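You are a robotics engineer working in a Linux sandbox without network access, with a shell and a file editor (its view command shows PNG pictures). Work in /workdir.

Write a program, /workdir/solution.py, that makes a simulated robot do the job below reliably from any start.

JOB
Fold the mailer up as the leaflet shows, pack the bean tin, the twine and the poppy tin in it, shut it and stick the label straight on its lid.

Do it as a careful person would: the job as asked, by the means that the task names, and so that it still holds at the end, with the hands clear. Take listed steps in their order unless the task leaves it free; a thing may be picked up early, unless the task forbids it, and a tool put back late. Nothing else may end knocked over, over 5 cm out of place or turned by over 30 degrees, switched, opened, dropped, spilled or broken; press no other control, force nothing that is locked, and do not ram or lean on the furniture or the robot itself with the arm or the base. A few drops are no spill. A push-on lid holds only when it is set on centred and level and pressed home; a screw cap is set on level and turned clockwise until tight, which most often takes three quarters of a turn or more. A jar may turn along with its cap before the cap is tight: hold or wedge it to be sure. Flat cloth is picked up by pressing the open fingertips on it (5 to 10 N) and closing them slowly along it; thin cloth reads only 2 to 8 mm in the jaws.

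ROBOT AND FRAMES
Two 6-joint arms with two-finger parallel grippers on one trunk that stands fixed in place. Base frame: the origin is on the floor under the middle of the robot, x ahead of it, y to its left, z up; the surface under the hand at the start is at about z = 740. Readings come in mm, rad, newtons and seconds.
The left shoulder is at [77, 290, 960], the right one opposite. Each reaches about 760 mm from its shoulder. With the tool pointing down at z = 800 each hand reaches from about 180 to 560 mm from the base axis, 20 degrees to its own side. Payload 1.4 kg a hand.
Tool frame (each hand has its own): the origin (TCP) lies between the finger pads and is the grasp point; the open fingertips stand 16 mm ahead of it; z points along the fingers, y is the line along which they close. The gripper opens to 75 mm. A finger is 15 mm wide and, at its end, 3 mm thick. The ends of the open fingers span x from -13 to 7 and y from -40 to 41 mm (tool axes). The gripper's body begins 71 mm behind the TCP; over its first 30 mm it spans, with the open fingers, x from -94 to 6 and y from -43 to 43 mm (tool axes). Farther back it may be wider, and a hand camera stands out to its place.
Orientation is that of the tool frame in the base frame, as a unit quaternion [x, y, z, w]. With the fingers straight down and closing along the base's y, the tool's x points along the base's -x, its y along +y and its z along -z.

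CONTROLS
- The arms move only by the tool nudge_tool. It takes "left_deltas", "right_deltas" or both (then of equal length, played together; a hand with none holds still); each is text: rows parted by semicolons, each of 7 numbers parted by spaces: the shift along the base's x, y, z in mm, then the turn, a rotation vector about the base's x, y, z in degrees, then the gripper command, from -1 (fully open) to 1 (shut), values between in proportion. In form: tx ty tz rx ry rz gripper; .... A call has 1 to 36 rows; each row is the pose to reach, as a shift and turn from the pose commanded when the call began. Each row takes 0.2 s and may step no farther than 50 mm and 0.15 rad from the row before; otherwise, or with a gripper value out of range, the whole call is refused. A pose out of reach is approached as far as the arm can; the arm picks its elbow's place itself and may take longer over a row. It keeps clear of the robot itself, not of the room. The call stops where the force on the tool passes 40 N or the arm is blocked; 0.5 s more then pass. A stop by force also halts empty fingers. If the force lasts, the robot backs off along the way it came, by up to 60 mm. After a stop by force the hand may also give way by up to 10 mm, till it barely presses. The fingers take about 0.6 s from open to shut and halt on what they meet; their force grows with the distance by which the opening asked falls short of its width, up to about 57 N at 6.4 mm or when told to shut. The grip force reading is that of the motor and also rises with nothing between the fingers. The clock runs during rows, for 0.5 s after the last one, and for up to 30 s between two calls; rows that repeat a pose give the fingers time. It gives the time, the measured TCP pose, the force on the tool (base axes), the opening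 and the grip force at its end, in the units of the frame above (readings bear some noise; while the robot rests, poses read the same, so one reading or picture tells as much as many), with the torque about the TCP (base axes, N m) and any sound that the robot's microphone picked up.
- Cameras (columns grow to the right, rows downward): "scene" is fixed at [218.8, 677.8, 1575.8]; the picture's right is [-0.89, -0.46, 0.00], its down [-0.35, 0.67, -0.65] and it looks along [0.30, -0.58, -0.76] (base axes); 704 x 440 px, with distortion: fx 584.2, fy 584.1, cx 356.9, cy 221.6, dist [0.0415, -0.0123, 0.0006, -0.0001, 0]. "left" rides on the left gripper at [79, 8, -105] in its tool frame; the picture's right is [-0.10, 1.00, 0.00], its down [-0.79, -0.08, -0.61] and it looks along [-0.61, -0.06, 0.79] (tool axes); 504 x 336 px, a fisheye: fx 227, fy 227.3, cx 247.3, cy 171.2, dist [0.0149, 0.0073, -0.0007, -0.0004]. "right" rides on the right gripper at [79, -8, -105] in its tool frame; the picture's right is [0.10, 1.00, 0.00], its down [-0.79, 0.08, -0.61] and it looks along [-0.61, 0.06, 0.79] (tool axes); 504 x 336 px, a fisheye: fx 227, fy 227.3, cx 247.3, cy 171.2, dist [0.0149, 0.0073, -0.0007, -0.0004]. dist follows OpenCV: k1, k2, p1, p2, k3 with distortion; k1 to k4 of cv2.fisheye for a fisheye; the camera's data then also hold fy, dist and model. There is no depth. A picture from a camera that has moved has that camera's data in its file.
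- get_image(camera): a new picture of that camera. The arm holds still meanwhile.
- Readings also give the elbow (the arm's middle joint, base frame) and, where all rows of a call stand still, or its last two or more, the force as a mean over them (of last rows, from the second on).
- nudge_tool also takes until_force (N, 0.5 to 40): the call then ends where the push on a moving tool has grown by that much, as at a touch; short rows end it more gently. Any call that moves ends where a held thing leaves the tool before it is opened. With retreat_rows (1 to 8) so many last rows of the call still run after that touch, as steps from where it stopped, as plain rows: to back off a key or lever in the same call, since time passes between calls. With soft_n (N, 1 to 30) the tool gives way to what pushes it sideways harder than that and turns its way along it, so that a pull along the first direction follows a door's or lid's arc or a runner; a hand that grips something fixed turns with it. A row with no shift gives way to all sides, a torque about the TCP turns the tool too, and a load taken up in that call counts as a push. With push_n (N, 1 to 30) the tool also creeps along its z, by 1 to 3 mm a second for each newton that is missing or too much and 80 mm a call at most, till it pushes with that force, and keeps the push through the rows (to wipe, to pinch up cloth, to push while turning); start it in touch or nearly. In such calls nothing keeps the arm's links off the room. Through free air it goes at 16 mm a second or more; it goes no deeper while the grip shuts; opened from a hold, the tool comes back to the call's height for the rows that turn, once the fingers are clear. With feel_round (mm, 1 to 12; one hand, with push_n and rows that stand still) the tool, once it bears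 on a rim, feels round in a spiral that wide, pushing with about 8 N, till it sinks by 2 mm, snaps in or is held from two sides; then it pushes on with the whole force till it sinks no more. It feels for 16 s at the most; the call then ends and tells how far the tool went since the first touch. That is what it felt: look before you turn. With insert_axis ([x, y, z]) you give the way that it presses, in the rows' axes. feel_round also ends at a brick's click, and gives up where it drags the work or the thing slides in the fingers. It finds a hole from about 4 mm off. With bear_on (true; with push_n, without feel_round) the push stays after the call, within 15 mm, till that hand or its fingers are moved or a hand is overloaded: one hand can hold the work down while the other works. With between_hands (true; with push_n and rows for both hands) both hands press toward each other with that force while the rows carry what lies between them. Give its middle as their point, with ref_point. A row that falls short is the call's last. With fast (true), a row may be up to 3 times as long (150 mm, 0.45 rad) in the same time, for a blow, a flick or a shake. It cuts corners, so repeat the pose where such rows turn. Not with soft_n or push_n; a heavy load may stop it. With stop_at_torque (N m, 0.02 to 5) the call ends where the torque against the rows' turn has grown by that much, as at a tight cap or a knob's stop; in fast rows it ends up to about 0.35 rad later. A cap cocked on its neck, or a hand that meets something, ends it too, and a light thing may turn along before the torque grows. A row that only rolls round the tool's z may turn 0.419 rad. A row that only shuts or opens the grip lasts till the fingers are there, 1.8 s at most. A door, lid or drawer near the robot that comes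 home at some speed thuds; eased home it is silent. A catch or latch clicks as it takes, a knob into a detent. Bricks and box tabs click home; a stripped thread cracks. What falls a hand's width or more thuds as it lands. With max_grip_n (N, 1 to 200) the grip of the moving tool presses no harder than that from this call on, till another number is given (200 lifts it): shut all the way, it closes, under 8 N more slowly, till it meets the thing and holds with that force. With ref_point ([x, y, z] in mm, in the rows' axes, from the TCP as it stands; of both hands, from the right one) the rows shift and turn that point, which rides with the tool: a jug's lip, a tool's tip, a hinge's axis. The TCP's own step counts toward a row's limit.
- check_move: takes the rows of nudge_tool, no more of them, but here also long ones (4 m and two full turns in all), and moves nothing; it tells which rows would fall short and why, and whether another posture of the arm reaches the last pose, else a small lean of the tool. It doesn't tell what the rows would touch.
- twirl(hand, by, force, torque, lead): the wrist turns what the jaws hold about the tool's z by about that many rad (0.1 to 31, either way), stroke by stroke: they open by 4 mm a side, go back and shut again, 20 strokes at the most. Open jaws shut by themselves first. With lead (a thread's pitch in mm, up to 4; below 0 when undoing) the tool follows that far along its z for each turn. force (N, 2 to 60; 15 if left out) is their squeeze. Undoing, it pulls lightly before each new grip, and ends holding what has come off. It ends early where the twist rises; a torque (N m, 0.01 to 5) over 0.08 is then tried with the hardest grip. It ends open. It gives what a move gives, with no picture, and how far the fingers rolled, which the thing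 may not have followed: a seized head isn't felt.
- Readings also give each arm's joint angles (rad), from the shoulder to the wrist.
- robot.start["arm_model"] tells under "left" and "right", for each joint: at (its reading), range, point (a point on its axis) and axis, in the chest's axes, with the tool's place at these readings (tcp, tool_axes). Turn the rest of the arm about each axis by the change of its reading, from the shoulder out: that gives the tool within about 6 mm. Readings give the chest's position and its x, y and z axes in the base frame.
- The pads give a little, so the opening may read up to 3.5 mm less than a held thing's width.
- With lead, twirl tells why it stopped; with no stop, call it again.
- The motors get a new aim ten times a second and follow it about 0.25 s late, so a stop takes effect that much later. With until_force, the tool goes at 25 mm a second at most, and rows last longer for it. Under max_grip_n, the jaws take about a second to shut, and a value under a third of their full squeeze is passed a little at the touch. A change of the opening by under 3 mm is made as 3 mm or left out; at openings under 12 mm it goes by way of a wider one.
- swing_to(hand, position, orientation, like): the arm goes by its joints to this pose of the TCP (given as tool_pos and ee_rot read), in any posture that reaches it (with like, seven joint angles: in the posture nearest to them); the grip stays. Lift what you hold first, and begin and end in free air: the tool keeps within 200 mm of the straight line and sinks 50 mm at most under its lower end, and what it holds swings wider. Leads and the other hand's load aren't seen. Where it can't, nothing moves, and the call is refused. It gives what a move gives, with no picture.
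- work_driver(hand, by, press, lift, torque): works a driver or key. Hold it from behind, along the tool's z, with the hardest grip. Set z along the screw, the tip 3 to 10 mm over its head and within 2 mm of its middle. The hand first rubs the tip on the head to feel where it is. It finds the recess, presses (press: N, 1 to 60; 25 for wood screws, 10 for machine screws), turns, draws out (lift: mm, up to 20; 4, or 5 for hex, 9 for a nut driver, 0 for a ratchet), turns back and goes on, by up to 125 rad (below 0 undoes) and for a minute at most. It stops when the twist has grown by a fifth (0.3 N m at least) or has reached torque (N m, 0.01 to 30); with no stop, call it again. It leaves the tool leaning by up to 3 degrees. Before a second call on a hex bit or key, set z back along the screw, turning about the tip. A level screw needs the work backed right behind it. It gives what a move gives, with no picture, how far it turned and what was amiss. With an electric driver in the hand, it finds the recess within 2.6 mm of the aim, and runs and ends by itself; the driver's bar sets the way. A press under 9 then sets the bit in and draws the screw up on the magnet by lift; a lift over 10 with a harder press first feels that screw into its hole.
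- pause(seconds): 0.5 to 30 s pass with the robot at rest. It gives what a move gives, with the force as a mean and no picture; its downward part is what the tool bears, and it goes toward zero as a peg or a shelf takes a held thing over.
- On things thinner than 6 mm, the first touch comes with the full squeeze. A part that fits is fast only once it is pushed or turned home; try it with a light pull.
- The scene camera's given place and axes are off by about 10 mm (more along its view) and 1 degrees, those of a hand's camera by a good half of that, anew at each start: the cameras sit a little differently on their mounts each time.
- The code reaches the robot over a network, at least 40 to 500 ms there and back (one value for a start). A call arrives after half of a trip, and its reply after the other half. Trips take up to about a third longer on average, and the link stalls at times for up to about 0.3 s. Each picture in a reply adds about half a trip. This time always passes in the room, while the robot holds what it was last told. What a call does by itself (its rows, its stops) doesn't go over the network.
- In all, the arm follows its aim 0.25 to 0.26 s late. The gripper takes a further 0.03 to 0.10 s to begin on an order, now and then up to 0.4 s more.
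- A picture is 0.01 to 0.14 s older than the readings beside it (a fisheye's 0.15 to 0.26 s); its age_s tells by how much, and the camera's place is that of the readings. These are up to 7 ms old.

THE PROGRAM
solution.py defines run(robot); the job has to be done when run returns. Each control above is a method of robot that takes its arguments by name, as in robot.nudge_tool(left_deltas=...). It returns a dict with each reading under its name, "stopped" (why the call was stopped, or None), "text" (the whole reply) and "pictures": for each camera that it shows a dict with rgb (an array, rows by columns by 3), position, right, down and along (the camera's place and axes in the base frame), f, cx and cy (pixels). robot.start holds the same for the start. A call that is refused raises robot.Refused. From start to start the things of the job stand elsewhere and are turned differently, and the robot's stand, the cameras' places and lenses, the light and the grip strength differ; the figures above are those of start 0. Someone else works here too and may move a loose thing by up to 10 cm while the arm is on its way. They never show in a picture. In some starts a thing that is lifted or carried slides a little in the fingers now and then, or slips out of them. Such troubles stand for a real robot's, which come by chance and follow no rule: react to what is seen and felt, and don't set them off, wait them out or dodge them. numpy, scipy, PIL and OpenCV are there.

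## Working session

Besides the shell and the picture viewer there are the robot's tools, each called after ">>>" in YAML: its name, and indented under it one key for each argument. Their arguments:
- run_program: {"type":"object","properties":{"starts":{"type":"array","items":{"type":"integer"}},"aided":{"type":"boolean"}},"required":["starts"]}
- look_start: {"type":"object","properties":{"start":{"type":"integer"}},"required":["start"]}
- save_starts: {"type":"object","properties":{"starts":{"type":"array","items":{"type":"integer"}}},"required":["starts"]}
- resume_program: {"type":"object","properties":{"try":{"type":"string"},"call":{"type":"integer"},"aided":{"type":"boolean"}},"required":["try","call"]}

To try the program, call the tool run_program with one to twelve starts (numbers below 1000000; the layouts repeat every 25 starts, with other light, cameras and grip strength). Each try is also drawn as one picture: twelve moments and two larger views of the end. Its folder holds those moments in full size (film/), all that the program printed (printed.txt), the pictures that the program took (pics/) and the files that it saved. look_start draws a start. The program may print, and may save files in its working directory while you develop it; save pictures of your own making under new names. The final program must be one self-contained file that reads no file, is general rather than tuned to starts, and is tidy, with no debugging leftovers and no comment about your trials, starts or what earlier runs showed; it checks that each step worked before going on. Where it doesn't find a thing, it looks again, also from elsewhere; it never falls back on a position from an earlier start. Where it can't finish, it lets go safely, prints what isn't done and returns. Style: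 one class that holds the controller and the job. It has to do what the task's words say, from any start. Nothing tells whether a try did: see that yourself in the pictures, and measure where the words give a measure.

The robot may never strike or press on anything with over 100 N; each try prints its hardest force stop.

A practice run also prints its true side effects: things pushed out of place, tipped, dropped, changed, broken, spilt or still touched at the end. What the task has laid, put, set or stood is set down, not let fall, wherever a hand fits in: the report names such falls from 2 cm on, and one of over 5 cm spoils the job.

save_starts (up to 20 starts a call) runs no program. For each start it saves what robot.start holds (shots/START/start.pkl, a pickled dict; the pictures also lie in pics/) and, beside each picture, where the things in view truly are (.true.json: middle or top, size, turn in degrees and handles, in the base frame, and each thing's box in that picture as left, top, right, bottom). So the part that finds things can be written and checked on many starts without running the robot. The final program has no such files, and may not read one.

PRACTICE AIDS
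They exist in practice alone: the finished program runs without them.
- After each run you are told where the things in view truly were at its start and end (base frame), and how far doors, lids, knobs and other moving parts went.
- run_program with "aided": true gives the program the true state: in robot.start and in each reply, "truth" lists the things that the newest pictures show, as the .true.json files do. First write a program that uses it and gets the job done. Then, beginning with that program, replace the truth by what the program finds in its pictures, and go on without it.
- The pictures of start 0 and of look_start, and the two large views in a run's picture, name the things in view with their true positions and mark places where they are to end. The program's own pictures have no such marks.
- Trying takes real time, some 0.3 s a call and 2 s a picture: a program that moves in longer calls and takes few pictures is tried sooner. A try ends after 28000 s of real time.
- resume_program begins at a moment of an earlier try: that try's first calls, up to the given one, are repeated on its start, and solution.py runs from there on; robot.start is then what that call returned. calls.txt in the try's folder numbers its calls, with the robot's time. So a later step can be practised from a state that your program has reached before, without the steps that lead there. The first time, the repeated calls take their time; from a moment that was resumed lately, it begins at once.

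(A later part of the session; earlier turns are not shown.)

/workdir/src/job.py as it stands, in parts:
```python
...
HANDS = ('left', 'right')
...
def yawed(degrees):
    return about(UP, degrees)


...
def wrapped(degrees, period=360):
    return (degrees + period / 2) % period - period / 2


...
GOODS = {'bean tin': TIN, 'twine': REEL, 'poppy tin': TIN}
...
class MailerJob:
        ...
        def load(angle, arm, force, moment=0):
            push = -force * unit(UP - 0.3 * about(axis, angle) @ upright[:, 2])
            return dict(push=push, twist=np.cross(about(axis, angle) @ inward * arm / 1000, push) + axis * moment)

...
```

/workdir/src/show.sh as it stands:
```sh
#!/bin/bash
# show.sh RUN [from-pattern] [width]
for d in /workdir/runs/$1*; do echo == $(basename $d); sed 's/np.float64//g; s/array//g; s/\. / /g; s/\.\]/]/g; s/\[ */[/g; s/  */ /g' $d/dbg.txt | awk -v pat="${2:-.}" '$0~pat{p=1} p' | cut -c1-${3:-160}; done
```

```bash
cd /workdir/src; for s in 0 10 4; do ./show.sh 094_start$s 'MARK fold_wings' 170 | grep -v spot | head -52 | awk '/MARK stick_label/{exit} {print}'; done
```

```text
== 094_start0
MARK fold_wings call 571 real 1514
576 LOOK l 580 0.87 | off: x-2 y+2 | 
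578 fold_tuck l [61 17 218] err [0 2 -4] op 2 tuck=4
580 fold_tuck l [64 15 188] err [1 -0 -2] op 2 tuck=94 lid=3 x=389 tilt=9
581 fold_tuck l [-15 61 256] err [3 -0 12] op 45 tuck=52 lid=1 yaw=-4 tilt=0
585 LOOK l 516 0.82 tuck=49 lid=3 | off: lid+3 x-2 | 
588 swing_lid_shut l [52 -11 220] err [-0 3 -1] op 64 tuck=59 lid=5
589 swing_lid_shut l [36 -10 198] err [-1 4 3] op 61 tuck=86 lid=10 back=91
590 swing_lid_shut l [35 -10 189] err [2 4 8] op 54 tuck=100
591 swing_lid_shut l [32 -11 179] err [1 3 8] op 44 tuck=116
592 swing_lid_shut l [34 -16 162] err [-1 -2 2] op 33 tuck=138 lid=8 y=-30
594 swing_lid_shut l [18 -15 161] err [-6 -1 -10] op 44 tuck=132 tilt=4
595 swing_lid_shut l [-3 -12 146] err [7 2 3] op 44 lid=21 x=374 y=-26 tilt=0
596 swing_lid_shut l [-14 -12 137] err [5 2 8] op 44 lid=30
597 swing_lid_shut l [-22 -13 124] err [3 1 8] op 44 lid=40
598 swing_lid_shut l [-28 -14 104] err [1 -0 -1] op 44 lid=53
599 swing_lid_shut l [-33 -14 94] err [-1 -0 -3] op 44 lid=62
600 swing_lid_shut l [-39 -17 97] err [5 -3 3] op 60 tuck=110
601 swing_lid_shut l [-44 -17 100] err [12 -3 5] op 75 tuck=106 lid=60
602 swing_lid_shut l [-49 -17 92] err [12 -3 5] op 75 tuck=104 lid=70
603 swing_lid_shut l [-53 -16 77] err [12 -2 -0] op 75 lid=86 tuck=93
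604 swing_lid_shut l [-57 -14 71] err [9 -0 -2] op 75 lid=91 tuck=88 x=372
605 swing_lid_shut l [-59 -13 69] err [7 1 -4] op 75 F [4 -1 15] 
611 LOOK l 774 0.87 lid=88 tuck=89 | off: lid-3 x-3 y+2 | 
MARK shut call 611 real 1631
614 park l [-132 448 246] err [-3 2 2] op 75 lx=197 ly=441 lz=815 lyaw=-23 fx=636 fy=381
618 LOOK r 686 0.91 | off: | 
621 push l [9 125 147] err [5 -3 5] op 0 front=91 lid=89 lx=-130 ly=445 lyaw=6
626 LOOK r 757 0.93 | off: | tuck=91
630 peel_label l [-168 486 81] err [2 2 6] op 0 lz=822
632 peel_label l [-160 451 189] err [0 4 -2] op 0 lx=-133 ly=410 lz=906 lyaw=-2 ltilt=42
633 lay_label l [-10 39 160] err [-2 -5 -1] op 0 lx=7 ly=-7 lz=877 lyaw=-11
637 LOOK r 461 0.71 | off: | 
638 lay_label l [-31 43 92] err [-2 -1 -5] op 0 lx=-3 lz=829 lyaw=-4 ltilt=10
642 LOOK r 304 0.68 | off: x-2 | x=462 y=-41 yaw=-33
643 LABEL seen (([-0.3, -2.4]), (-3.3)) true [(-3.4), (-5.8), (-3.8), 88.2] [460.3 -41.8 -33.1]
644 lay_label l [-30 46 97] err [0 2 -0] op 0 lx=0 ly=-1 lz=831 lyaw=1 ltilt=14
648 LOOK r 303 0.69 | off: | 
649 LABEL seen (([2.2, 6.1]), (0.5)) true [(-0.3), (-1.4), (1.2), 88.1] [460.5 -41.2 -32.8]
650 lay_label l [-32 41 97] err [0 2 0] op 0 lx=-3 ly=-7
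654 LOOK r 294 0.66 | off: x-2 | 
655 LABEL seen (([-1.7, -1.5]), (1.8)) true [(-2.8), (-6.6), (1.2), 88.0] [460.2 -41.1 -32.9]
656 lay_label l [-28 41 97] err [1 -0 -0] op 0 lyaw=-2
657 lay_label l [-32 41 84] err [-0 -1 3] op 0 lx=-5 lz=825 ltilt=2
660 bear_down r [26 -5 77] err [-2 1 1] op 0 F [3 -1 15] lid=91 front=89 tuck=88 lz=820
661 lay_label l [-27 41 91] err [2 -0 4] op 14 lz=824
662 lay_label l [-71 55 150] err [3 -1 9] op 14 lz=814
== 094_start10
MARK fold_wings call 546 real 1305
551 LOOK l 625 0.87 | off: x-2 y+2 | 
555 fold_tuck l [64 13 189] err [1 -2 -1] op 3 tuck=96 lid=2 x=388 yaw=-2 tilt=10
556 fold_tuck l [-17 59 257] err [1 -2 13] op 45 tuck=52 y=-23 tilt=0
560 LOOK l 632 0.87 tuck=54 lid=3 | off: y+3 | 
563 swing_lid_shut l [50 -13 220] err [-1 1 2] op 65 tuck=62 lid=6
564 swing_lid_shut l [36 -14 199] err [-0 0 5] op 62 tuck=87 lid=10
565 swing_lid_shut l [37 -14 191] err [3 0 9] op 54 tuck=102 lid=8
566 swing_lid_shut l [34 -14 180] err [3 0 9] op 44 tuck=117
567 swing_lid_shut l [35 -16 160] err [0 -2 -0] op 33 tuck=141
569 swing_lid_shut l [21 -12 161] err [-3 2 -10] op 44 tuck=134 y=-20 tilt=3
570 swing_lid_shut l [-3 -13 147] err [7 1 4] op 44 lid=21 x=372 y=-18 tilt=0
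571 swing_lid_shut l [-13 -13 138] err [6 1 9] op 44 lid=29
572 swing_lid_shut l [-21 -14 126] err [3 0 10] op 44 lid=38
573 swing_lid_shut l [-29 -15 101] err [-0 -1 -4] op 44 lid=56
574 swing_lid_shut l [-32 -15 94] err [-0 -1 -3] op 44 lid=63
575 swing_lid_shut l [-37 -17 98] err [7 -3 5] op 59 tuck=115 lid=60
576 swing_lid_shut l [-41 -17 102] err [15 -3 7] op 75 tuck=106
577 swing_lid_shut l [-47 -17 92] err [14 -3 5] op 75 tuck=104 lid=70
578 swing_lid_shut l [-50 -18 81] err [15 -4 5] op 75 lid=82 tuck=96
579 swing_lid_shut l [-50 -17 80] err [15 -3 7] op 75 
580 swing_lid_shut l [-50 -16 78] err [15 -2 4] op 75 F [1 0 18] lid=84
586 LOOK l 618 0.83 lid=85 tuck=89 | off: tuck-6 y+3 | 
MARK shut call 586 real 1405
589 park l [-113 447 248] err [0 4 5] op 75 lx=197 ly=433 lz=815 lyaw=12 fx=611 fy=411
593 LOOK r 733 0.81 | off: | 
600 peel_label l [162 470 77] err [2 1 2] op 0 lx=199 lz=822
602 peel_label l [174 433 192] err [-0 2 5] op 0 ly=398 lz=909 lyaw=8 ltilt=42 fx=604 fy=409
603 lay_label l [-7 41 159] err [1 -3 -3] op 0 lx=12 ly=4 lz=876 lyaw=-5
607 LOOK r 665 0.70 | off: | 
608 lay_label l [-29 46 94] err [-0 2 -3] op 0 lx=2 ly=6 lz=831 lyaw=3 ltilt=12
612 LOOK r 517 0.72 | off: | 
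613 LABEL seen (([3.4, 12.9]), (4.1)) true [(1.8), (6.1), (3.3), 83.2] [370.6 -18.4 -1.6]
614 lay_label l [-30 33 99] err [-0 0 2] op 0 lx=-4 ly=-8 lz=834 lyaw=-2 ltilt=16
618 LOOK r 553 0.75 | off: | 
619 LABEL seen (([-1.2, 3.4]), (-0.8)) true [(-3.7), (-8.2), (-1.7), 83.1] [370.3 -19 -1.5]
620 lay_label l [-32 35 89] err [0 2 8] op 0 ly=-6 lz=828 lyaw=0 ltilt=6
622 lay_label r [22 -8 85] err [-6 -2 9] op 0 
623 bear_down r [22 -6 84] err [-6 -0 8] op 0 F [-2 -0 18] 
625 lay_label l [-66 54 148] err [8 2 6] op 13 lz=824
== 094_start4
MARK fold_wings call 546 real 1332
551 LOOK l 596 0.88 | off: x-2 | 
553 fold_tuck l [65 16 221] err [2 1 -1] op 3 tuck=3
555 fold_tuck l [63 14 188] err [0 -1 -2] op 3 tuck=94 lid=3 x=393 yaw=-2 tilt=9
556 fold_tuck l [-10 59 258] err [4 -1 14] op 44 tuck=51 tilt=0
560 LOOK l 602 0.85 tuck=53 lid=3 | off: x-3 y+3 | 
563 swing_lid_shut l [55 -12 218] err [3 2 -1] op 65 tuck=58 lid=6
564 swing_lid_shut l [39 -11 201] err [1 3 5] op 61 tuck=81 lid=10
565 swing_lid_shut l [38 -12 191] err [3 2 9] op 53 tuck=99
566 swing_lid_shut l [34 -12 183] err [2 2 11] op 44 tuck=114
567 swing_lid_shut l [35 -17 159] err [-1 -3 -2] op 24 tuck=148
568 swing_lid_shut l [35 -17 159] err [-1 -3 -2] op 33 tuck=141 lid=8
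569 swing_lid_shut l [23 -14 161] err [-3 0 -12] op 44 tuck=131 x=391 y=-30
570 swing_lid_shut l [-1 -11 149] err [10 3 6] op 44 tuck=129 lid=22 x=384 y=-27
571 swing_lid_shut l [-15 -12 133] err [4 2 4] op 44 lid=35
572 swing_lid_shut l [-23 -13 121] err [1 1 5] op 44 tuck=127 lid=45
573 swing_lid_shut l [-29 -14 104] err [-1 0 -2] op 44 lid=57
574 swing_lid_shut l [-34 -14 91] err [-2 0 -5] op 44 tuck=125 lid=67 Rwing=89
575 swing_lid_shut l [-36 -15 97] err [8 -1 4] op 60 tuck=106 lid=62
576 swing_lid_shut l [-44 -14 99] err [12 -0 4] op 75 lid=64 x=382
577 swing_lid_shut l [-49 -14 91] err [12 -0 4] op 75 tuck=103 lid=73
578 swing_lid_shut l [-52 -15 79] err [13 -1 2] op 75 lid=86 tuck=94
579 swing_lid_shut l [-54 -15 72] err [11 -1 -2] op 75 lid=91 tuck=88
580 swing_lid_shut l [-56 -14 69] err [9 -0 -4] op 75 F [-1 1 14] 
586 LOOK l 762 0.86 lid=87 tuck=89 | off: lid-4 y+1 | 
MARK shut call 586 real 1435
589 park l [-132 456 248] err [-1 5 4] op 75 lx=-25 ly=444 lz=815 lyaw=-30 fx=417 fy=398
593 LOOK r 712 0.88 | off: | 
596 push l [11 128 148] err [7 -0 6] op 0 Ltop=81 front=91 lid=88 lx=-327 ly=338 lyaw=0
601 LOOK r 814 0.90 | off: | tuck=92
606 approach_label l [-372 381 182] err [-4 2 -3] op 30 x=471 y=-42 yaw=-32
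608 peel_label l [-356 381 83] err [2 2 7] op 0 lz=822
610 peel_label l [-356 342 189] err [-3 1 -4] op 0 lx=-337 ly=302 lz=905 lyaw=-8 ltilt=44
611 lay_label l [-8 42 162] err [0 -2 0] op 0 x=447 y=-70 yaw=-27 lx=22 ly=34 lz=882 lyaw=-10 ltilt=33
612 look r [-29 206 237] err [1 1 2] op 55 lx=19 lyaw=-13 ltilt=42
615 LOOK r 410 0.68 | off: | Linner=98 lz=880
617 lay_label l [-28 48 94] err [0 4 -3] op 0 lx=-2 ly=6 lz=831 lyaw=0 ltilt=13
621 LOOK r 350 0.67 | off: | 
622 LABEL seen (([-0.8, 8 ]), (0.3)) true [(-1.9), (5.8), (0.3), 86.6] [446.4 -70.4 -28 ]
623 lay_label l [-26 38 97] err [1 2 -0] op 0 lx=1 ly=-5 ltilt=15
627 LOOK r 354 0.69 | off: | 
628 LABEL seen (([2.4, 2.5]), (0.7)) true [(1.4), (-4.9), (-0.7), 86.5] [445.9 -70.4 -28.2]
629 lay_label l [-29 35 85] err [1 -1 4] op 0 lx=-3 ly=-9 lz=826 ltilt=4
632 bear_down r [24 -7 75] err [-4 -1 -1] op 0 F [2 0 14] lid=91 front=89 tuck=88 lz=820 ltilt=2
633 lay_label l [-25 34 89] err [2 -2 2] op 14 lz=824
634 lay_label l [-67 51 151] err [4 -0 10] op 14 ly=-7 lz=814
```

```bash
cd /workdir/src; ./show.sh 094_start10 'MARK roll_left_wall' 170 | awk '/MARK fold_wings/{exit} {print}'; cat ../runs/094_start10/printed.txt | tail; ls ../runs/094_start10/pics | tail -40 | tr '\n' ' '; sed -n 1,110p p1_math.py
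```

```text
== 094_start10
MARK roll_left_wall call 452 real 1072
454 spot bean tin right (([560.9, -352.9]), 0, (0.6)) err (([0.2, -2 ]), 1)
463 LOOK l 592 0.78 | off: y+1 | 
465 enter r [9 35 51] err [-3 3 -6] op 48 
467 put_in r [-13 64 142] err [5 -5 6] op 56 
468 put_in r [-49 207 125] err [6 -3 5] op 56 
470 spot twine right (([507.5, -280 ]), -30, (0.4)) err (([-0 , -1.3]), 2)
479 LOOK l 645 0.82 | off: x-3 | 
482 put_in r [-25 28 5] err [-6 -0 1] op 52 x=388 y=-33
483 put_in r [-49 23 138] err [4 -5 4] op 64 
486 spot poppy tin right (([473.4, -352.9]), 1, (1.0)) err (([-2.3, -1.6]), 1)
495 LOOK l 685 0.84 | off: x-3 y+2 | 
498 put_in r [-11 -41 5] err [-2 1 2] op 48 y=-31 yaw=-2
499 put_in r [-55 -44 132] err [0 -2 2] op 57 y=-28
MARK pack call 500 real 1163
504 LOOK r 747 0.86 | off: | 
512 LOOK r 554 0.83 front=90 | off: | 
516 fold_wing r [55 56 125] err [-3 1 -4] op 50 Rwing=136 lid=-2
517 fold_wing r [59 52 123] err [-1 2 -6] op 8 Rwing=172 lid=0 Linner=99
519 fold_wing r [-27 206 243] err [3 1 8] op 60 
521 rise l [-61 53 129] err [4 -3 6] op 55 Rwing=88
525 LOOK l 666 0.84 front=90 Rwing=90 lid=-1 | off: x+2 y+2 | 
529 bear_down r [-63 58 44] err [0 2 -0] op 2 F [3 -1 20] yaw=0
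533 LOOK l 442 0.80 front=90 | off: y+2 yaw-1 | y=-26
534 fold_wing l [-2 254 154] err [-2 4 -6] op 75 
535 fold_wing l [127 190 127] err [-0 2 -3] op 75 x=390
537 fold_wing l [62 56 132] err [5 1 3] op 50 Lwing=137 lid=-3
538 fold_wing l [64 52 129] err [4 2 0] op 7 Lwing=172 lid=0
539 fold_wing l [2 246 167] err [2 -4 7] op 60 
540 fold_wing l [-28 200 241] err [2 -5 6] op 60 
542 rise r [-57 55 127] err [4 -2 4] op 55 Lwing=93
546 LOOK r 751 0.88 front=90 Lwing=89 lid=0 | off: Lwing-4 y+2 | 
645_left.json 645_left.png 646_scene.json 646_scene.png 649_right.json 649_right.png 650_left.json 650_left.png 651_scene.json 651_scene.png 652_right.json 652_right.png 655_right.json 655_right.png 656_left.json 656_left.png 657_scene.json 657_scene.png 658_right.json 658_right.png 668_right.json 668_right.png 669_left.json 669_left.png 670_scene.json 670_scene.png 682_right.json 682_right.png 683_left.json 683_left.png 684_scene.json 684_scene.png 686_right.json 686_right.png 687_left.json 687_left.png 688_scene.json 688_scene.png 689_right.json 689_right.png """Fold the mailer, pack the bean tin, the twine and the poppy tin, shut it and label it.

Lengths are in mm, forces in N, joint angles in rad, all other angles in degrees.
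The arms are soft and sit some degrees off their readings, so they are first calibrated
on the flat mailer; the mailer itself is followed by fitting a folding model to pictures.
"""
import re
from types import SimpleNamespace as Record

import cv2
import numpy as np
from scipy.spatial.transform import Rotation
from scipy.stats import theilslopes

HANDS = ('left', 'right')
SIDE = {'left': 1, 'right': -1}
OTHER = {'left': 'right', 'right': 'left'}
TABLE = 740.
UP = np.array([0, 0, 1.])
NO_PUSH = (0, 0, 0)


# ---------------------------------------------------------------- rotations

def unit(vector):
    return np.asarray(vector, float) / (np.linalg.norm(vector) + 1e-12)


def rotation(vector):
    """Matrix of a rotation vector (rad)."""
    return cv2.Rodrigues(np.asarray(vector, float))[0]


def rotvec(matrix):
    return Rotation.from_matrix(matrix).as_rotvec()


def about(axis, degrees):
    return rotation(np.asarray(axis, float) * np.radians(degrees))


def yawed(degrees):
    return about(UP, degrees)


def pitched(degrees):
    """Swings a tool that points down so that it points ahead by this much."""
    return about((0, -1, 0), degrees)


def heading(vector):
    return np.degrees(np.arctan2(vector[1], vector[0]))


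def wrapped(degrees, period=360):
    return (degrees + period / 2) % period - period / 2


def level(degrees):
    """Level unit vector with this heading."""
    return yawed(degrees)[:, 0]


def leaning(lean):
    """Tool axes for (ahead, inward, roll) of a left hand that points down; a matrix stays as it is."""
    if np.ndim(lean) == 2:
        return lean
    ahead, inward, roll = lean
    return about((-inward, -ahead, 0), 1) @ yawed(roll) @ np.diag([-1., 1, -1])


# ---------------------------------------------------------------- arms

JOINT_LOW = np.array([-2.583, -1.536, 0.035, -1.536, 0.035, -2.059])
JOINT_HIGH = np.array([3.019, 2.059, 3.054, 1.536, 3.107, 2.059])
JOINT_MIDDLE = np.array([0, 0.5, 1.5, 1, 1.57, 0])
STIFFNESS = np.array([80, 80, 80, 10, 10, 10.])             # N m / rad
FRICTION_LAG = np.array([9, 29, 20, 18, 17, 18]) * 1e-3     # by which a moving joint trails
FRICTION_BIAS = np.array([0, -4, -2, 0, 0, 0]) * 1e-3
LINK_MASSES = np.array([1.47, 0.98, 0.47, 0.40, 0.7])
UPPER_ARM, FOREARM, WRIST_LINK = 264., np.array([245, 0, 60.]), 74.
FLANGE_TO_TOOL = np.array([[0, 0, 1.], [0, 1, 0], [-1, 0, 0]])
WRIST_TO_TCP = np.array([44, 0, 166.4])
TIP = np.array([-3, 0, 16.])                                # between the fingertips, in tool axes
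FULL_GAP = 75.
HAND_CORNERS = np.array([(x, y, z) for xs, half, zs in (((-10, 4), 41, (16,)), ((-94, 7), 60, (-62, -72)),
                                                        ((-94, 6), 43, (-101,)), ((71, 101), 21, (-99, -127)))
                         for x in xs for y in (-half, half) for z in zs], float)
TRUNK_FRONT, TRUNK_TOP = 176, 872

# An arm's errors: joint offsets, camera place and turn, sag, backlash by motion and by load,
# place and turn of the arm's foot, joint scales. These are their likely sizes.
ERROR_SIZES = np.r_[[.03] * 6, [4] * 3, [.01] * 3, [.005] * 3, .02, .05, .05, [.01] * 12,
                    [5] * 3, [.012] * 3, [.01] * 6]


def shoulder(hand):
    return np.array([60.2, 300. * SIDE[hand], 960])


def chain(hand, joints):
    """Place and axes of the tool, then a point on each joint's axis and the axes themselves."""
    side = SIDE[hand]
    trunk = rotation(-side * joints[0] * UP)
    across = trunk[:, 1]
    upper, fore, wrist = (rotation(across * angle) @ trunk for angle in np.cumsum(joints[1:4] - [0, np.pi / 2, 0]))
    points = np.cumsum([shoulder(hand), 20 * trunk[:, 0], UPPER_ARM * upper[:, 2], fore @ FOREARM,
                        WRIST_LINK * wrist[:, 0], np.zeros(3)], axis=0)
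    flange = wrist @ rotation(side * (joints[4] - np.pi / 2) * UP)
    turn = flange @ rotation([-side * joints[5], 0, 0]) @ FLANGE_TO_TOOL
```

View /workdir/runs/094_start10/film.png

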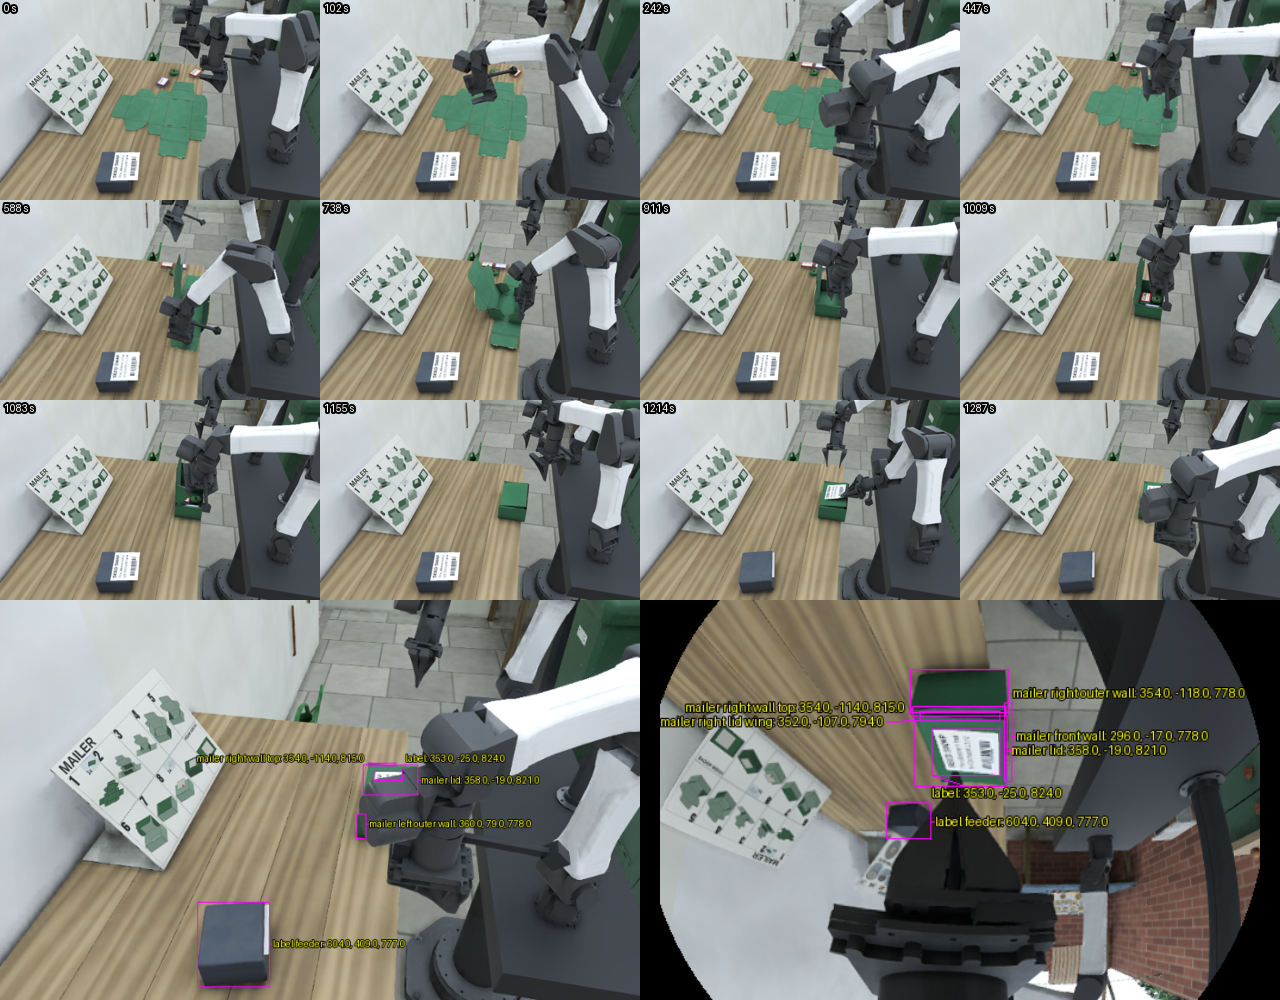

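```bash
cd /workdir/runs/094_start10; ls pics | grep png | sed -n '95,140p' | tr '\n' ' '; grep -n "" calls.txt | sed -n '500,510p;546,562p' | cut -c1-100; sed -n 110,304p ../../src/p1_math.py | grep -n "WALL_\|LID_X\|TUCK_X\|'tuck'\|'wing'" 
```

```text
327_scene.png 334_right.png 335_left.png 336_scene.png 345_right.png 346_left.png 347_scene.png 355_left.png 356_right.png 357_scene.png 365_left.png 366_right.png 367_scene.png 375_left.png 376_right.png 377_scene.png 381_right.png 382_left.png 383_scene.png 389_right.png 390_left.png 391_scene.png 399_right.png 400_left.png 401_scene.png 409_right.png 410_left.png 411_scene.png 418_right.png 419_left.png 420_scene.png 426_right.png 427_left.png 428_scene.png 449_left.png 450_right.png 451_scene.png 457_left.png 458_right.png 459_scene.png 466_left.png 467_right.png 468_scene.png 489_right.png 490_left.png 491_scene.png 500:500 1005.2 s nudge_tool
501:501 1008.5 s nudge_tool
502:502 1008.6 s get_image
503:503 1008.8 s get_image
504:504 1008.9 s get_image
505:505 1010.5 s nudge_tool
506:506 1012.1 s nudge_tool
507:507 1014.9 s nudge_tool
508:508 1016.2 s nudge_tool
509:509 1017.3 s nudge_tool
510:510 1017.4 s get_image
546:546 1082.6 s get_image
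547:547 1084.4 s nudge_tool
548:548 1085.4 s nudge_tool
549:549 1085.5 s get_image
550:550 1085.7 s get_image
551:551 1085.9 s get_image
552:552 1087.6 s nudge_tool
553:553 1094.7 s nudge_tool
554:554 1102.6 s nudge_tool
555:555 1103.6 s nudge_tool
556:556 1108.4 s nudge_tool
557:557 1111.5 s nudge_tool
558:558 1111.6 s get_image
559:559 1111.7 s get_image
560:560 1111.9 s get_image
561:561 1113.8 s nudge_tool
562:562 1116.6 s nudge_tool
114:WALL_X, WALL_Y, WALL_HEIGHT = 61.3, 98.9, 73.
115:LID_X, TUCK_X, INNER_Y, STRIP_END = 134.2, 253.7, 178.5, 249.
132:        'base': (None, (WALL_X, 0), (0, 1), oblong(-WALL_X, WALL_X, -WALL_Y, WALL_Y)),
133:        'front': ('base', (-WALL_X, 0), (0, 1),
134:                  both([(-WALL_X, 95.2), (-134.3, 95.2), (-134.3, 10.6), (-126.8, 7.3), (-123.8, 0.1)])),
135:        'back': ('base', (WALL_X, 0), (0, -1), oblong(WALL_X, LID_X, -95.2, 95.2)),
136:        'lid': ('back', (LID_X, 0), (0, -1), oblong(LID_X, TUCK_X, -87.2, 87.2)),
137:        'tuck': ('lid', (TUCK_X, 0), (0, -1), both([(TUCK_X, 83), (305, 82.3), (315.5, 78), (319.7, 68)]))}
141:        'wing': ('lid', 87.2, [(137, 87.2), (143, 110), (160, 132.5), (187, 150.6), (223, 150.6), (245, 87.2)]),
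142:        'outer': ('base', WALL_Y, oblong(-62, 62, WALL_Y, 171.8)),
```

```bash
cd /workdir/runs/094_start10; ls pics | grep png | sed -n '141,175p' | tr '\n' ' '; python3 -c "
import cv2,numpy as np,glob
fs=['502','544','545','549','558','584','585']
ims=[]
for f in ['502','544','545','584','585','586']:
    g=glob.glob('pics/%s_*.png'%f)
    if g:
        im=cv2.imread(g[0]); 
        if 'scene' in g[0]: im=im[120:330,330:645]
        im=cv2.resize(im,(756,504),interpolation=cv2.INTER_CUBIC); cv2.putText(im,g[0],(5,20),0,0.6,(0,255,255),2); ims.append(im)
cv2.imwrite('/tmp/a.png',np.vstack([np.hstack(ims[i:i+2]) for i in range(0,len(ims)-1,2)]))
"; sed -n 222,304p ../../src/p1_math.py
```

```text
493_right.png 500_left.png 501_right.png 502_scene.png 509_right.png 516_left.png 517_right.png 518_scene.png 525_right.png 532_left.png 533_right.png 534_scene.png 541_right.png 542_left.png 543_scene.png 549_right.png 550_left.png 551_scene.png 562_left.png 563_right.png 564_scene.png 570_left.png 571_right.png 572_scene.png 583_right.png 584_left.png 585_scene.png 588_left.png 589_right.png 590_scene.png 597_left.png 598_right.png 599_scene.png 623_left.png 624_right.png CARD = 3.
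WALL_X, WALL_Y, WALL_HEIGHT = 61.3, 98.9, 73.
LID_X, TUCK_X, INNER_Y, STRIP_END = 134.2, 253.7, 178.5, 249.


def oblong(x0, x1, y0, y1):
    return [(x0, y0), (x1, y0), (x1, y1), (x0, y1)]


def mailer_panels():
    """Name -> parent, point on the crease, crease axis, outline in the flat blank (x to the lid, y left).

    The base itself may rock about its back crease.
    """
    def both(half):
        return half + [(x, -y) for x, y in half[::-1]]

    ear = [(65, 95.2), (65, 150), (67.5, 153.3), (118, 153), (131, 128), (133, 95.2)]
    panels = {
        'base': (None, (WALL_X, 0), (0, 1), oblong(-WALL_X, WALL_X, -WALL_Y, WALL_Y)),
        'front': ('base', (-WALL_X, 0), (0, 1),
                  both([(-WALL_X, 95.2), (-134.3, 95.2), (-134.3, 10.6), (-126.8, 7.3), (-123.8, 0.1)])),
        'back': ('base', (WALL_X, 0), (0, -1), oblong(WALL_X, LID_X, -95.2, 95.2)),
        'lid': ('back', (LID_X, 0), (0, -1), oblong(LID_X, TUCK_X, -87.2, 87.2)),
        'tuck': ('lid', (TUCK_X, 0), (0, -1), both([(TUCK_X, 83), (305, 82.3), (315.5, 78), (319.7, 68)]))}
    sides = {
        'front_ear': ('front', 95.2, [(-x, y) for x, y in ear]),
        'back_ear': ('back', 95.2, ear),
        'wing': ('lid', 87.2, [(137, 87.2), (143, 110), (160, 132.5), (187, 150.6), (223, 150.6), (245, 87.2)]),
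        'outer': ('base', WALL_Y, oblong(-62, 62, WALL_Y, 171.8)),
        'top': ('outer', 171.8, oblong(-58.7, 58.7, 171.8, INNER_Y)),
        'inner': ('top', INNER_Y, [(-58.5, INNER_Y), (58.5, INNER_Y), (56, STRIP_END), (-56, STRIP_END)])}
    for hand, side in SIDE.items():
        for name, (parent, crease, outline) in sides.items():
            panels[f'{hand} {name}'] = (f'{hand} {parent}' if parent in sides else parent, (0, side * crease),
                                        (side, 0), [(x, side * y) for x, y in outline])
    return panels


PANELS = mailer_panels()
PARTS = list(PANELS)
PARENTS = [None if parent is None else PARTS.index(parent) for parent, *_ in PANELS.values()]
CREASE_POINTS = np.array([(*point, 0.) for _, point, _, _ in PANELS.values()])
CREASE_AXES = np.array([(*axis, 0.) for _, _, axis, _ in PANELS.values()])
# A state of the mailer is an array: its place, two small tilts, its yaw, then each crease's angle.
SLOT = {name: k for k, name in enumerate(['x', 'y', 'z', 'roll', 'pitch', 'yaw'] + PARTS)}


def flat_state(x, y, yaw):
    return np.r_[x, y, TABLE + CARD / 2, 0, 0, yaw, np.zeros(len(PARTS))]


def panel_frames(state):
    """For each panel, the turn and shift that take points of the flat blank to the room."""
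    root = yawed(state[5]) @ about((state[3], state[4], 0), 1), state[:3]
    frames = []
    for parent, point, axis, angle in zip(PARENTS, CREASE_POINTS, CREASE_AXES, state[6:]):
        turn, shift = root if parent is None else frames[parent]
        fold = about(axis, angle)
        frames.append((turn @ fold, shift + turn @ (point - fold @ point)))
    return np.array([turn for turn, _ in frames]), np.array([shift for _, shift in frames])


def panel(name, **angles):
    """Turn and shift of a middle or left panel in the mailer's own frame, folded by the named angles."""
    state = np.zeros(len(SLOT))
    for crease, angle in angles.items():
        state[SLOT.get(crease) or SLOT['left ' + crease]] = angle
    turns, shifts = panel_frames(state)
    k = PARTS.index(name if name in PANELS else 'left ' + name)
    return turns[k], shifts[k]


def on_panel(name, point, **angles):
    turn, shift = panel(name, **angles)
    return turn @ point + shift


def panel_outlines(state):
    return [np.array([(x, y, 0) for x, y in outline]) @ turn.T + shift
            for (*_, outline), turn, shift in zip(PANELS.values(), *panel_frames(state))]
```

View /tmp/a.png

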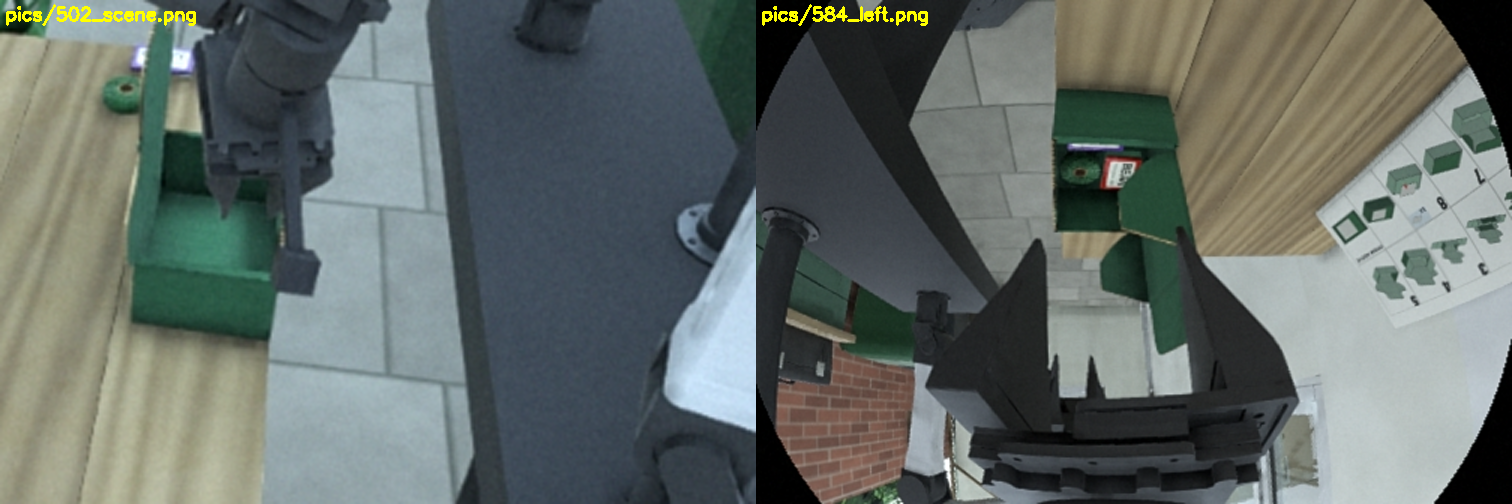

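```bash
cd /workdir/runs/094_start10; python3 -c "
import cv2,numpy as np,glob
ims=[]
for f,box in [('541_right',(150,30,350,190)),('549_right',(150,30,350,190)),('562_left',(150,30,350,190)),('570_left',(150,30,350,190)),('584_left',(150,30,350,190)),('543_scene',(380,150,580,310))]:
    im=cv2.imread('pics/%s.png'%f); im=im[box[1]:box[3],box[0]:box[2]]
    im=cv2.resize(im,(600,480),interpolation=cv2.INTER_CUBIC); im=np.clip((im/255.)**0.7*255,0,255).astype('uint8'); cv2.putText(im,f,(5,20),0,0.6,(0,255,255),2); ims.append(im)
cv2.imwrite('/tmp/a.png',np.vstack([np.hstack(ims[i:i+3]) for i in (0,3)]))
"; cd /workdir/src; cat off.py; python3 - <<'E'
import pickle,sys,glob,numpy as np
sys.path.insert(0,'/workdir/src')
exec(open('/workdir/src/off.py').read())
for s in (0,1,4,5,6,9,10):
  for st in ('pack','fold_wings','shut'):
    try: d=pickle.load(open(f'/workdir/runs/094_start{s}/st/{st}.pkl','rb'))
    except FileNotFoundError: continue
    T=d['truth']; m=T['mailer']; B=yawed(m['yaw']+90)
    print(s,st,*[(k[:5],np.round(B.T@(np.array(T[k]['centre'])-np.r_[m['centre'][:2],740])),round(wrapped(T[k]['yaw']-m['yaw']-90,180)),T[k]['tilt']) for k in GOODS], [round(T['mailer %s lid wing'%h]['now']) for h in HANDS])
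E
```

```text
import pickle,json,glob,time,sys
exec(open('/workdir/src/job.py').read())
np.set_printoptions(precision=1,suppress=True,linewidth=200)
class Fake:
    Refused=ValueError
    def __init__(s,start): s.start=start
    def get_image(s,camera): return s.start
0 pack ('bean ', array([ 32., -25.,  11.]), -89, 0) ('twine', array([-20., -28.,  12.]), -13, 0) ('poppy', array([-10.,  40.,  11.]), 2, 0) [0, 0]
0 fold_wings ('bean ', array([ 32., -25.,  11.]), -90, 0) ('twine', array([-20., -27.,  12.]), -13, 0) ('poppy', array([-9., 41., 11.]), 1, 0) [92, 93]
0 shut ('bean ', array([ 32., -24.,  11.]), -90, 0) ('twine', array([-20., -26.,  12.]), -13, 0) ('poppy', array([-11.,  42.,  11.]), 2, 0) [92, 93]
1 pack ('bean ', array([ 26., -25.,  11.]), -90, 0) ('twine', array([-28., -30.,  12.]), 29, 180) ('poppy', array([-11.,  40.,  11.]), 2, 0) [0, 0]
1 fold_wings ('bean ', array([ 28., -25.,  11.]), -89, 0) ('twine', array([-27., -30.,  12.]), 29, 180) ('poppy', array([-10.,  39.,  11.]), 2, 0) [94, 88]
1 shut ('bean ', array([ 27., -24.,  11.]), -89, 0) ('twine', array([-28., -29.,  12.]), 29, 180) ('poppy', array([-11.,  42.,  11.]), 2, 0) [94, 89]
4 pack ('bean ', array([ 28., -27.,  11.]), -89, 0) ('twine', array([-23., -28.,  12.]), -34, 0) ('poppy', array([-10.,  40.,  11.]), 2, 0) [0, 0]
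4 fold_wings ('bean ', array([ 29., -26.,  11.]), -90, 0) ('twine', array([-23., -28.,  12.]), -34, 0) ('poppy', array([-9., 40., 11.]), 1, 0) [93, 87]
4 shut ('bean ', array([ 28., -26.,  11.]), -90, 0) ('twine', array([-23., -27.,  12.]), -34, 0) ('poppy', array([-9., 42., 11.]), 1, 0) [93, 89]
5 pack ('bean ', array([ 27., -29.,  11.]), -90, 0) ('twine', array([-25., -28.,  12.]), 45, 0) ('poppy', array([-12.,  41.,  11.]), 0, 0) [-1, 0]
5 fold_wings ('bean ', array([ 29., -28.,  11.]), -89, 0) ('twine', array([-23., -29.,  12.]), 46, 0) ('poppy', array([-10.,  41.,  11.]), 1, 0) [94, 89]
6 pack ('bean ', array([ 32., -29.,  11.]), -89, 0) ('twine', array([-20., -28.,  12.]), -28, 0) ('poppy', array([-11.,  41.,  11.]), 1, 0) [0, 0]
6 fold_wings ('bean ', array([ 32., -30.,  11.]), -89, 0) ('twine', array([-20., -28.,  12.]), -28, 0) ('poppy', array([-11.,  41.,  11.]), 1, 0) [93, 82]
9 pack ('bean ', array([ 25., -30.,  11.]), -89, 0) ('twine', array([-26., -29.,  12.]), -55, 0) ('poppy', array([-9., 41., 11.]), 2, 0) [0, 0]
9 fold_wings ('bean ', array([ 27., -29.,  11.]), -89, 0) ('twine', array([-26., -30.,  12.]), -55, 0) ('poppy', array([-7., 41., 11.]), 2, 0) [93, 93]
9 shut ('bean ', array([ 27., -29.,  11.]), -88, 0) ('twine', array([-26., -29.,  12.]), -54, 0) ('poppy', array([-8., 43., 11.]), 3, 0) [93, 93]
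10 pack ('bean ', array([ 27., -32.,  11.]), -89, 0) ('twine', array([-29., -28.,  12.]), 76, 0) ('poppy', array([-14.,  40.,  11.]), 1, 0) [-1, 0]
10 fold_wings ('bean ', array([ 27., -33.,  11.]), -89, 0) ('twine', array([-29., -29.,  12.]), 76, 0) ('poppy', array([-13.,  40.,  11.]), 1, 0) [93, 88]
10 shut ('bean ', array([ 24., -33.,  11.]), -90, 0) ('twine', array([-33., -29.,  12.]), 76, 0) ('poppy', array([-15.,  42.,  11.]), 1, 0) [92, 89]
```

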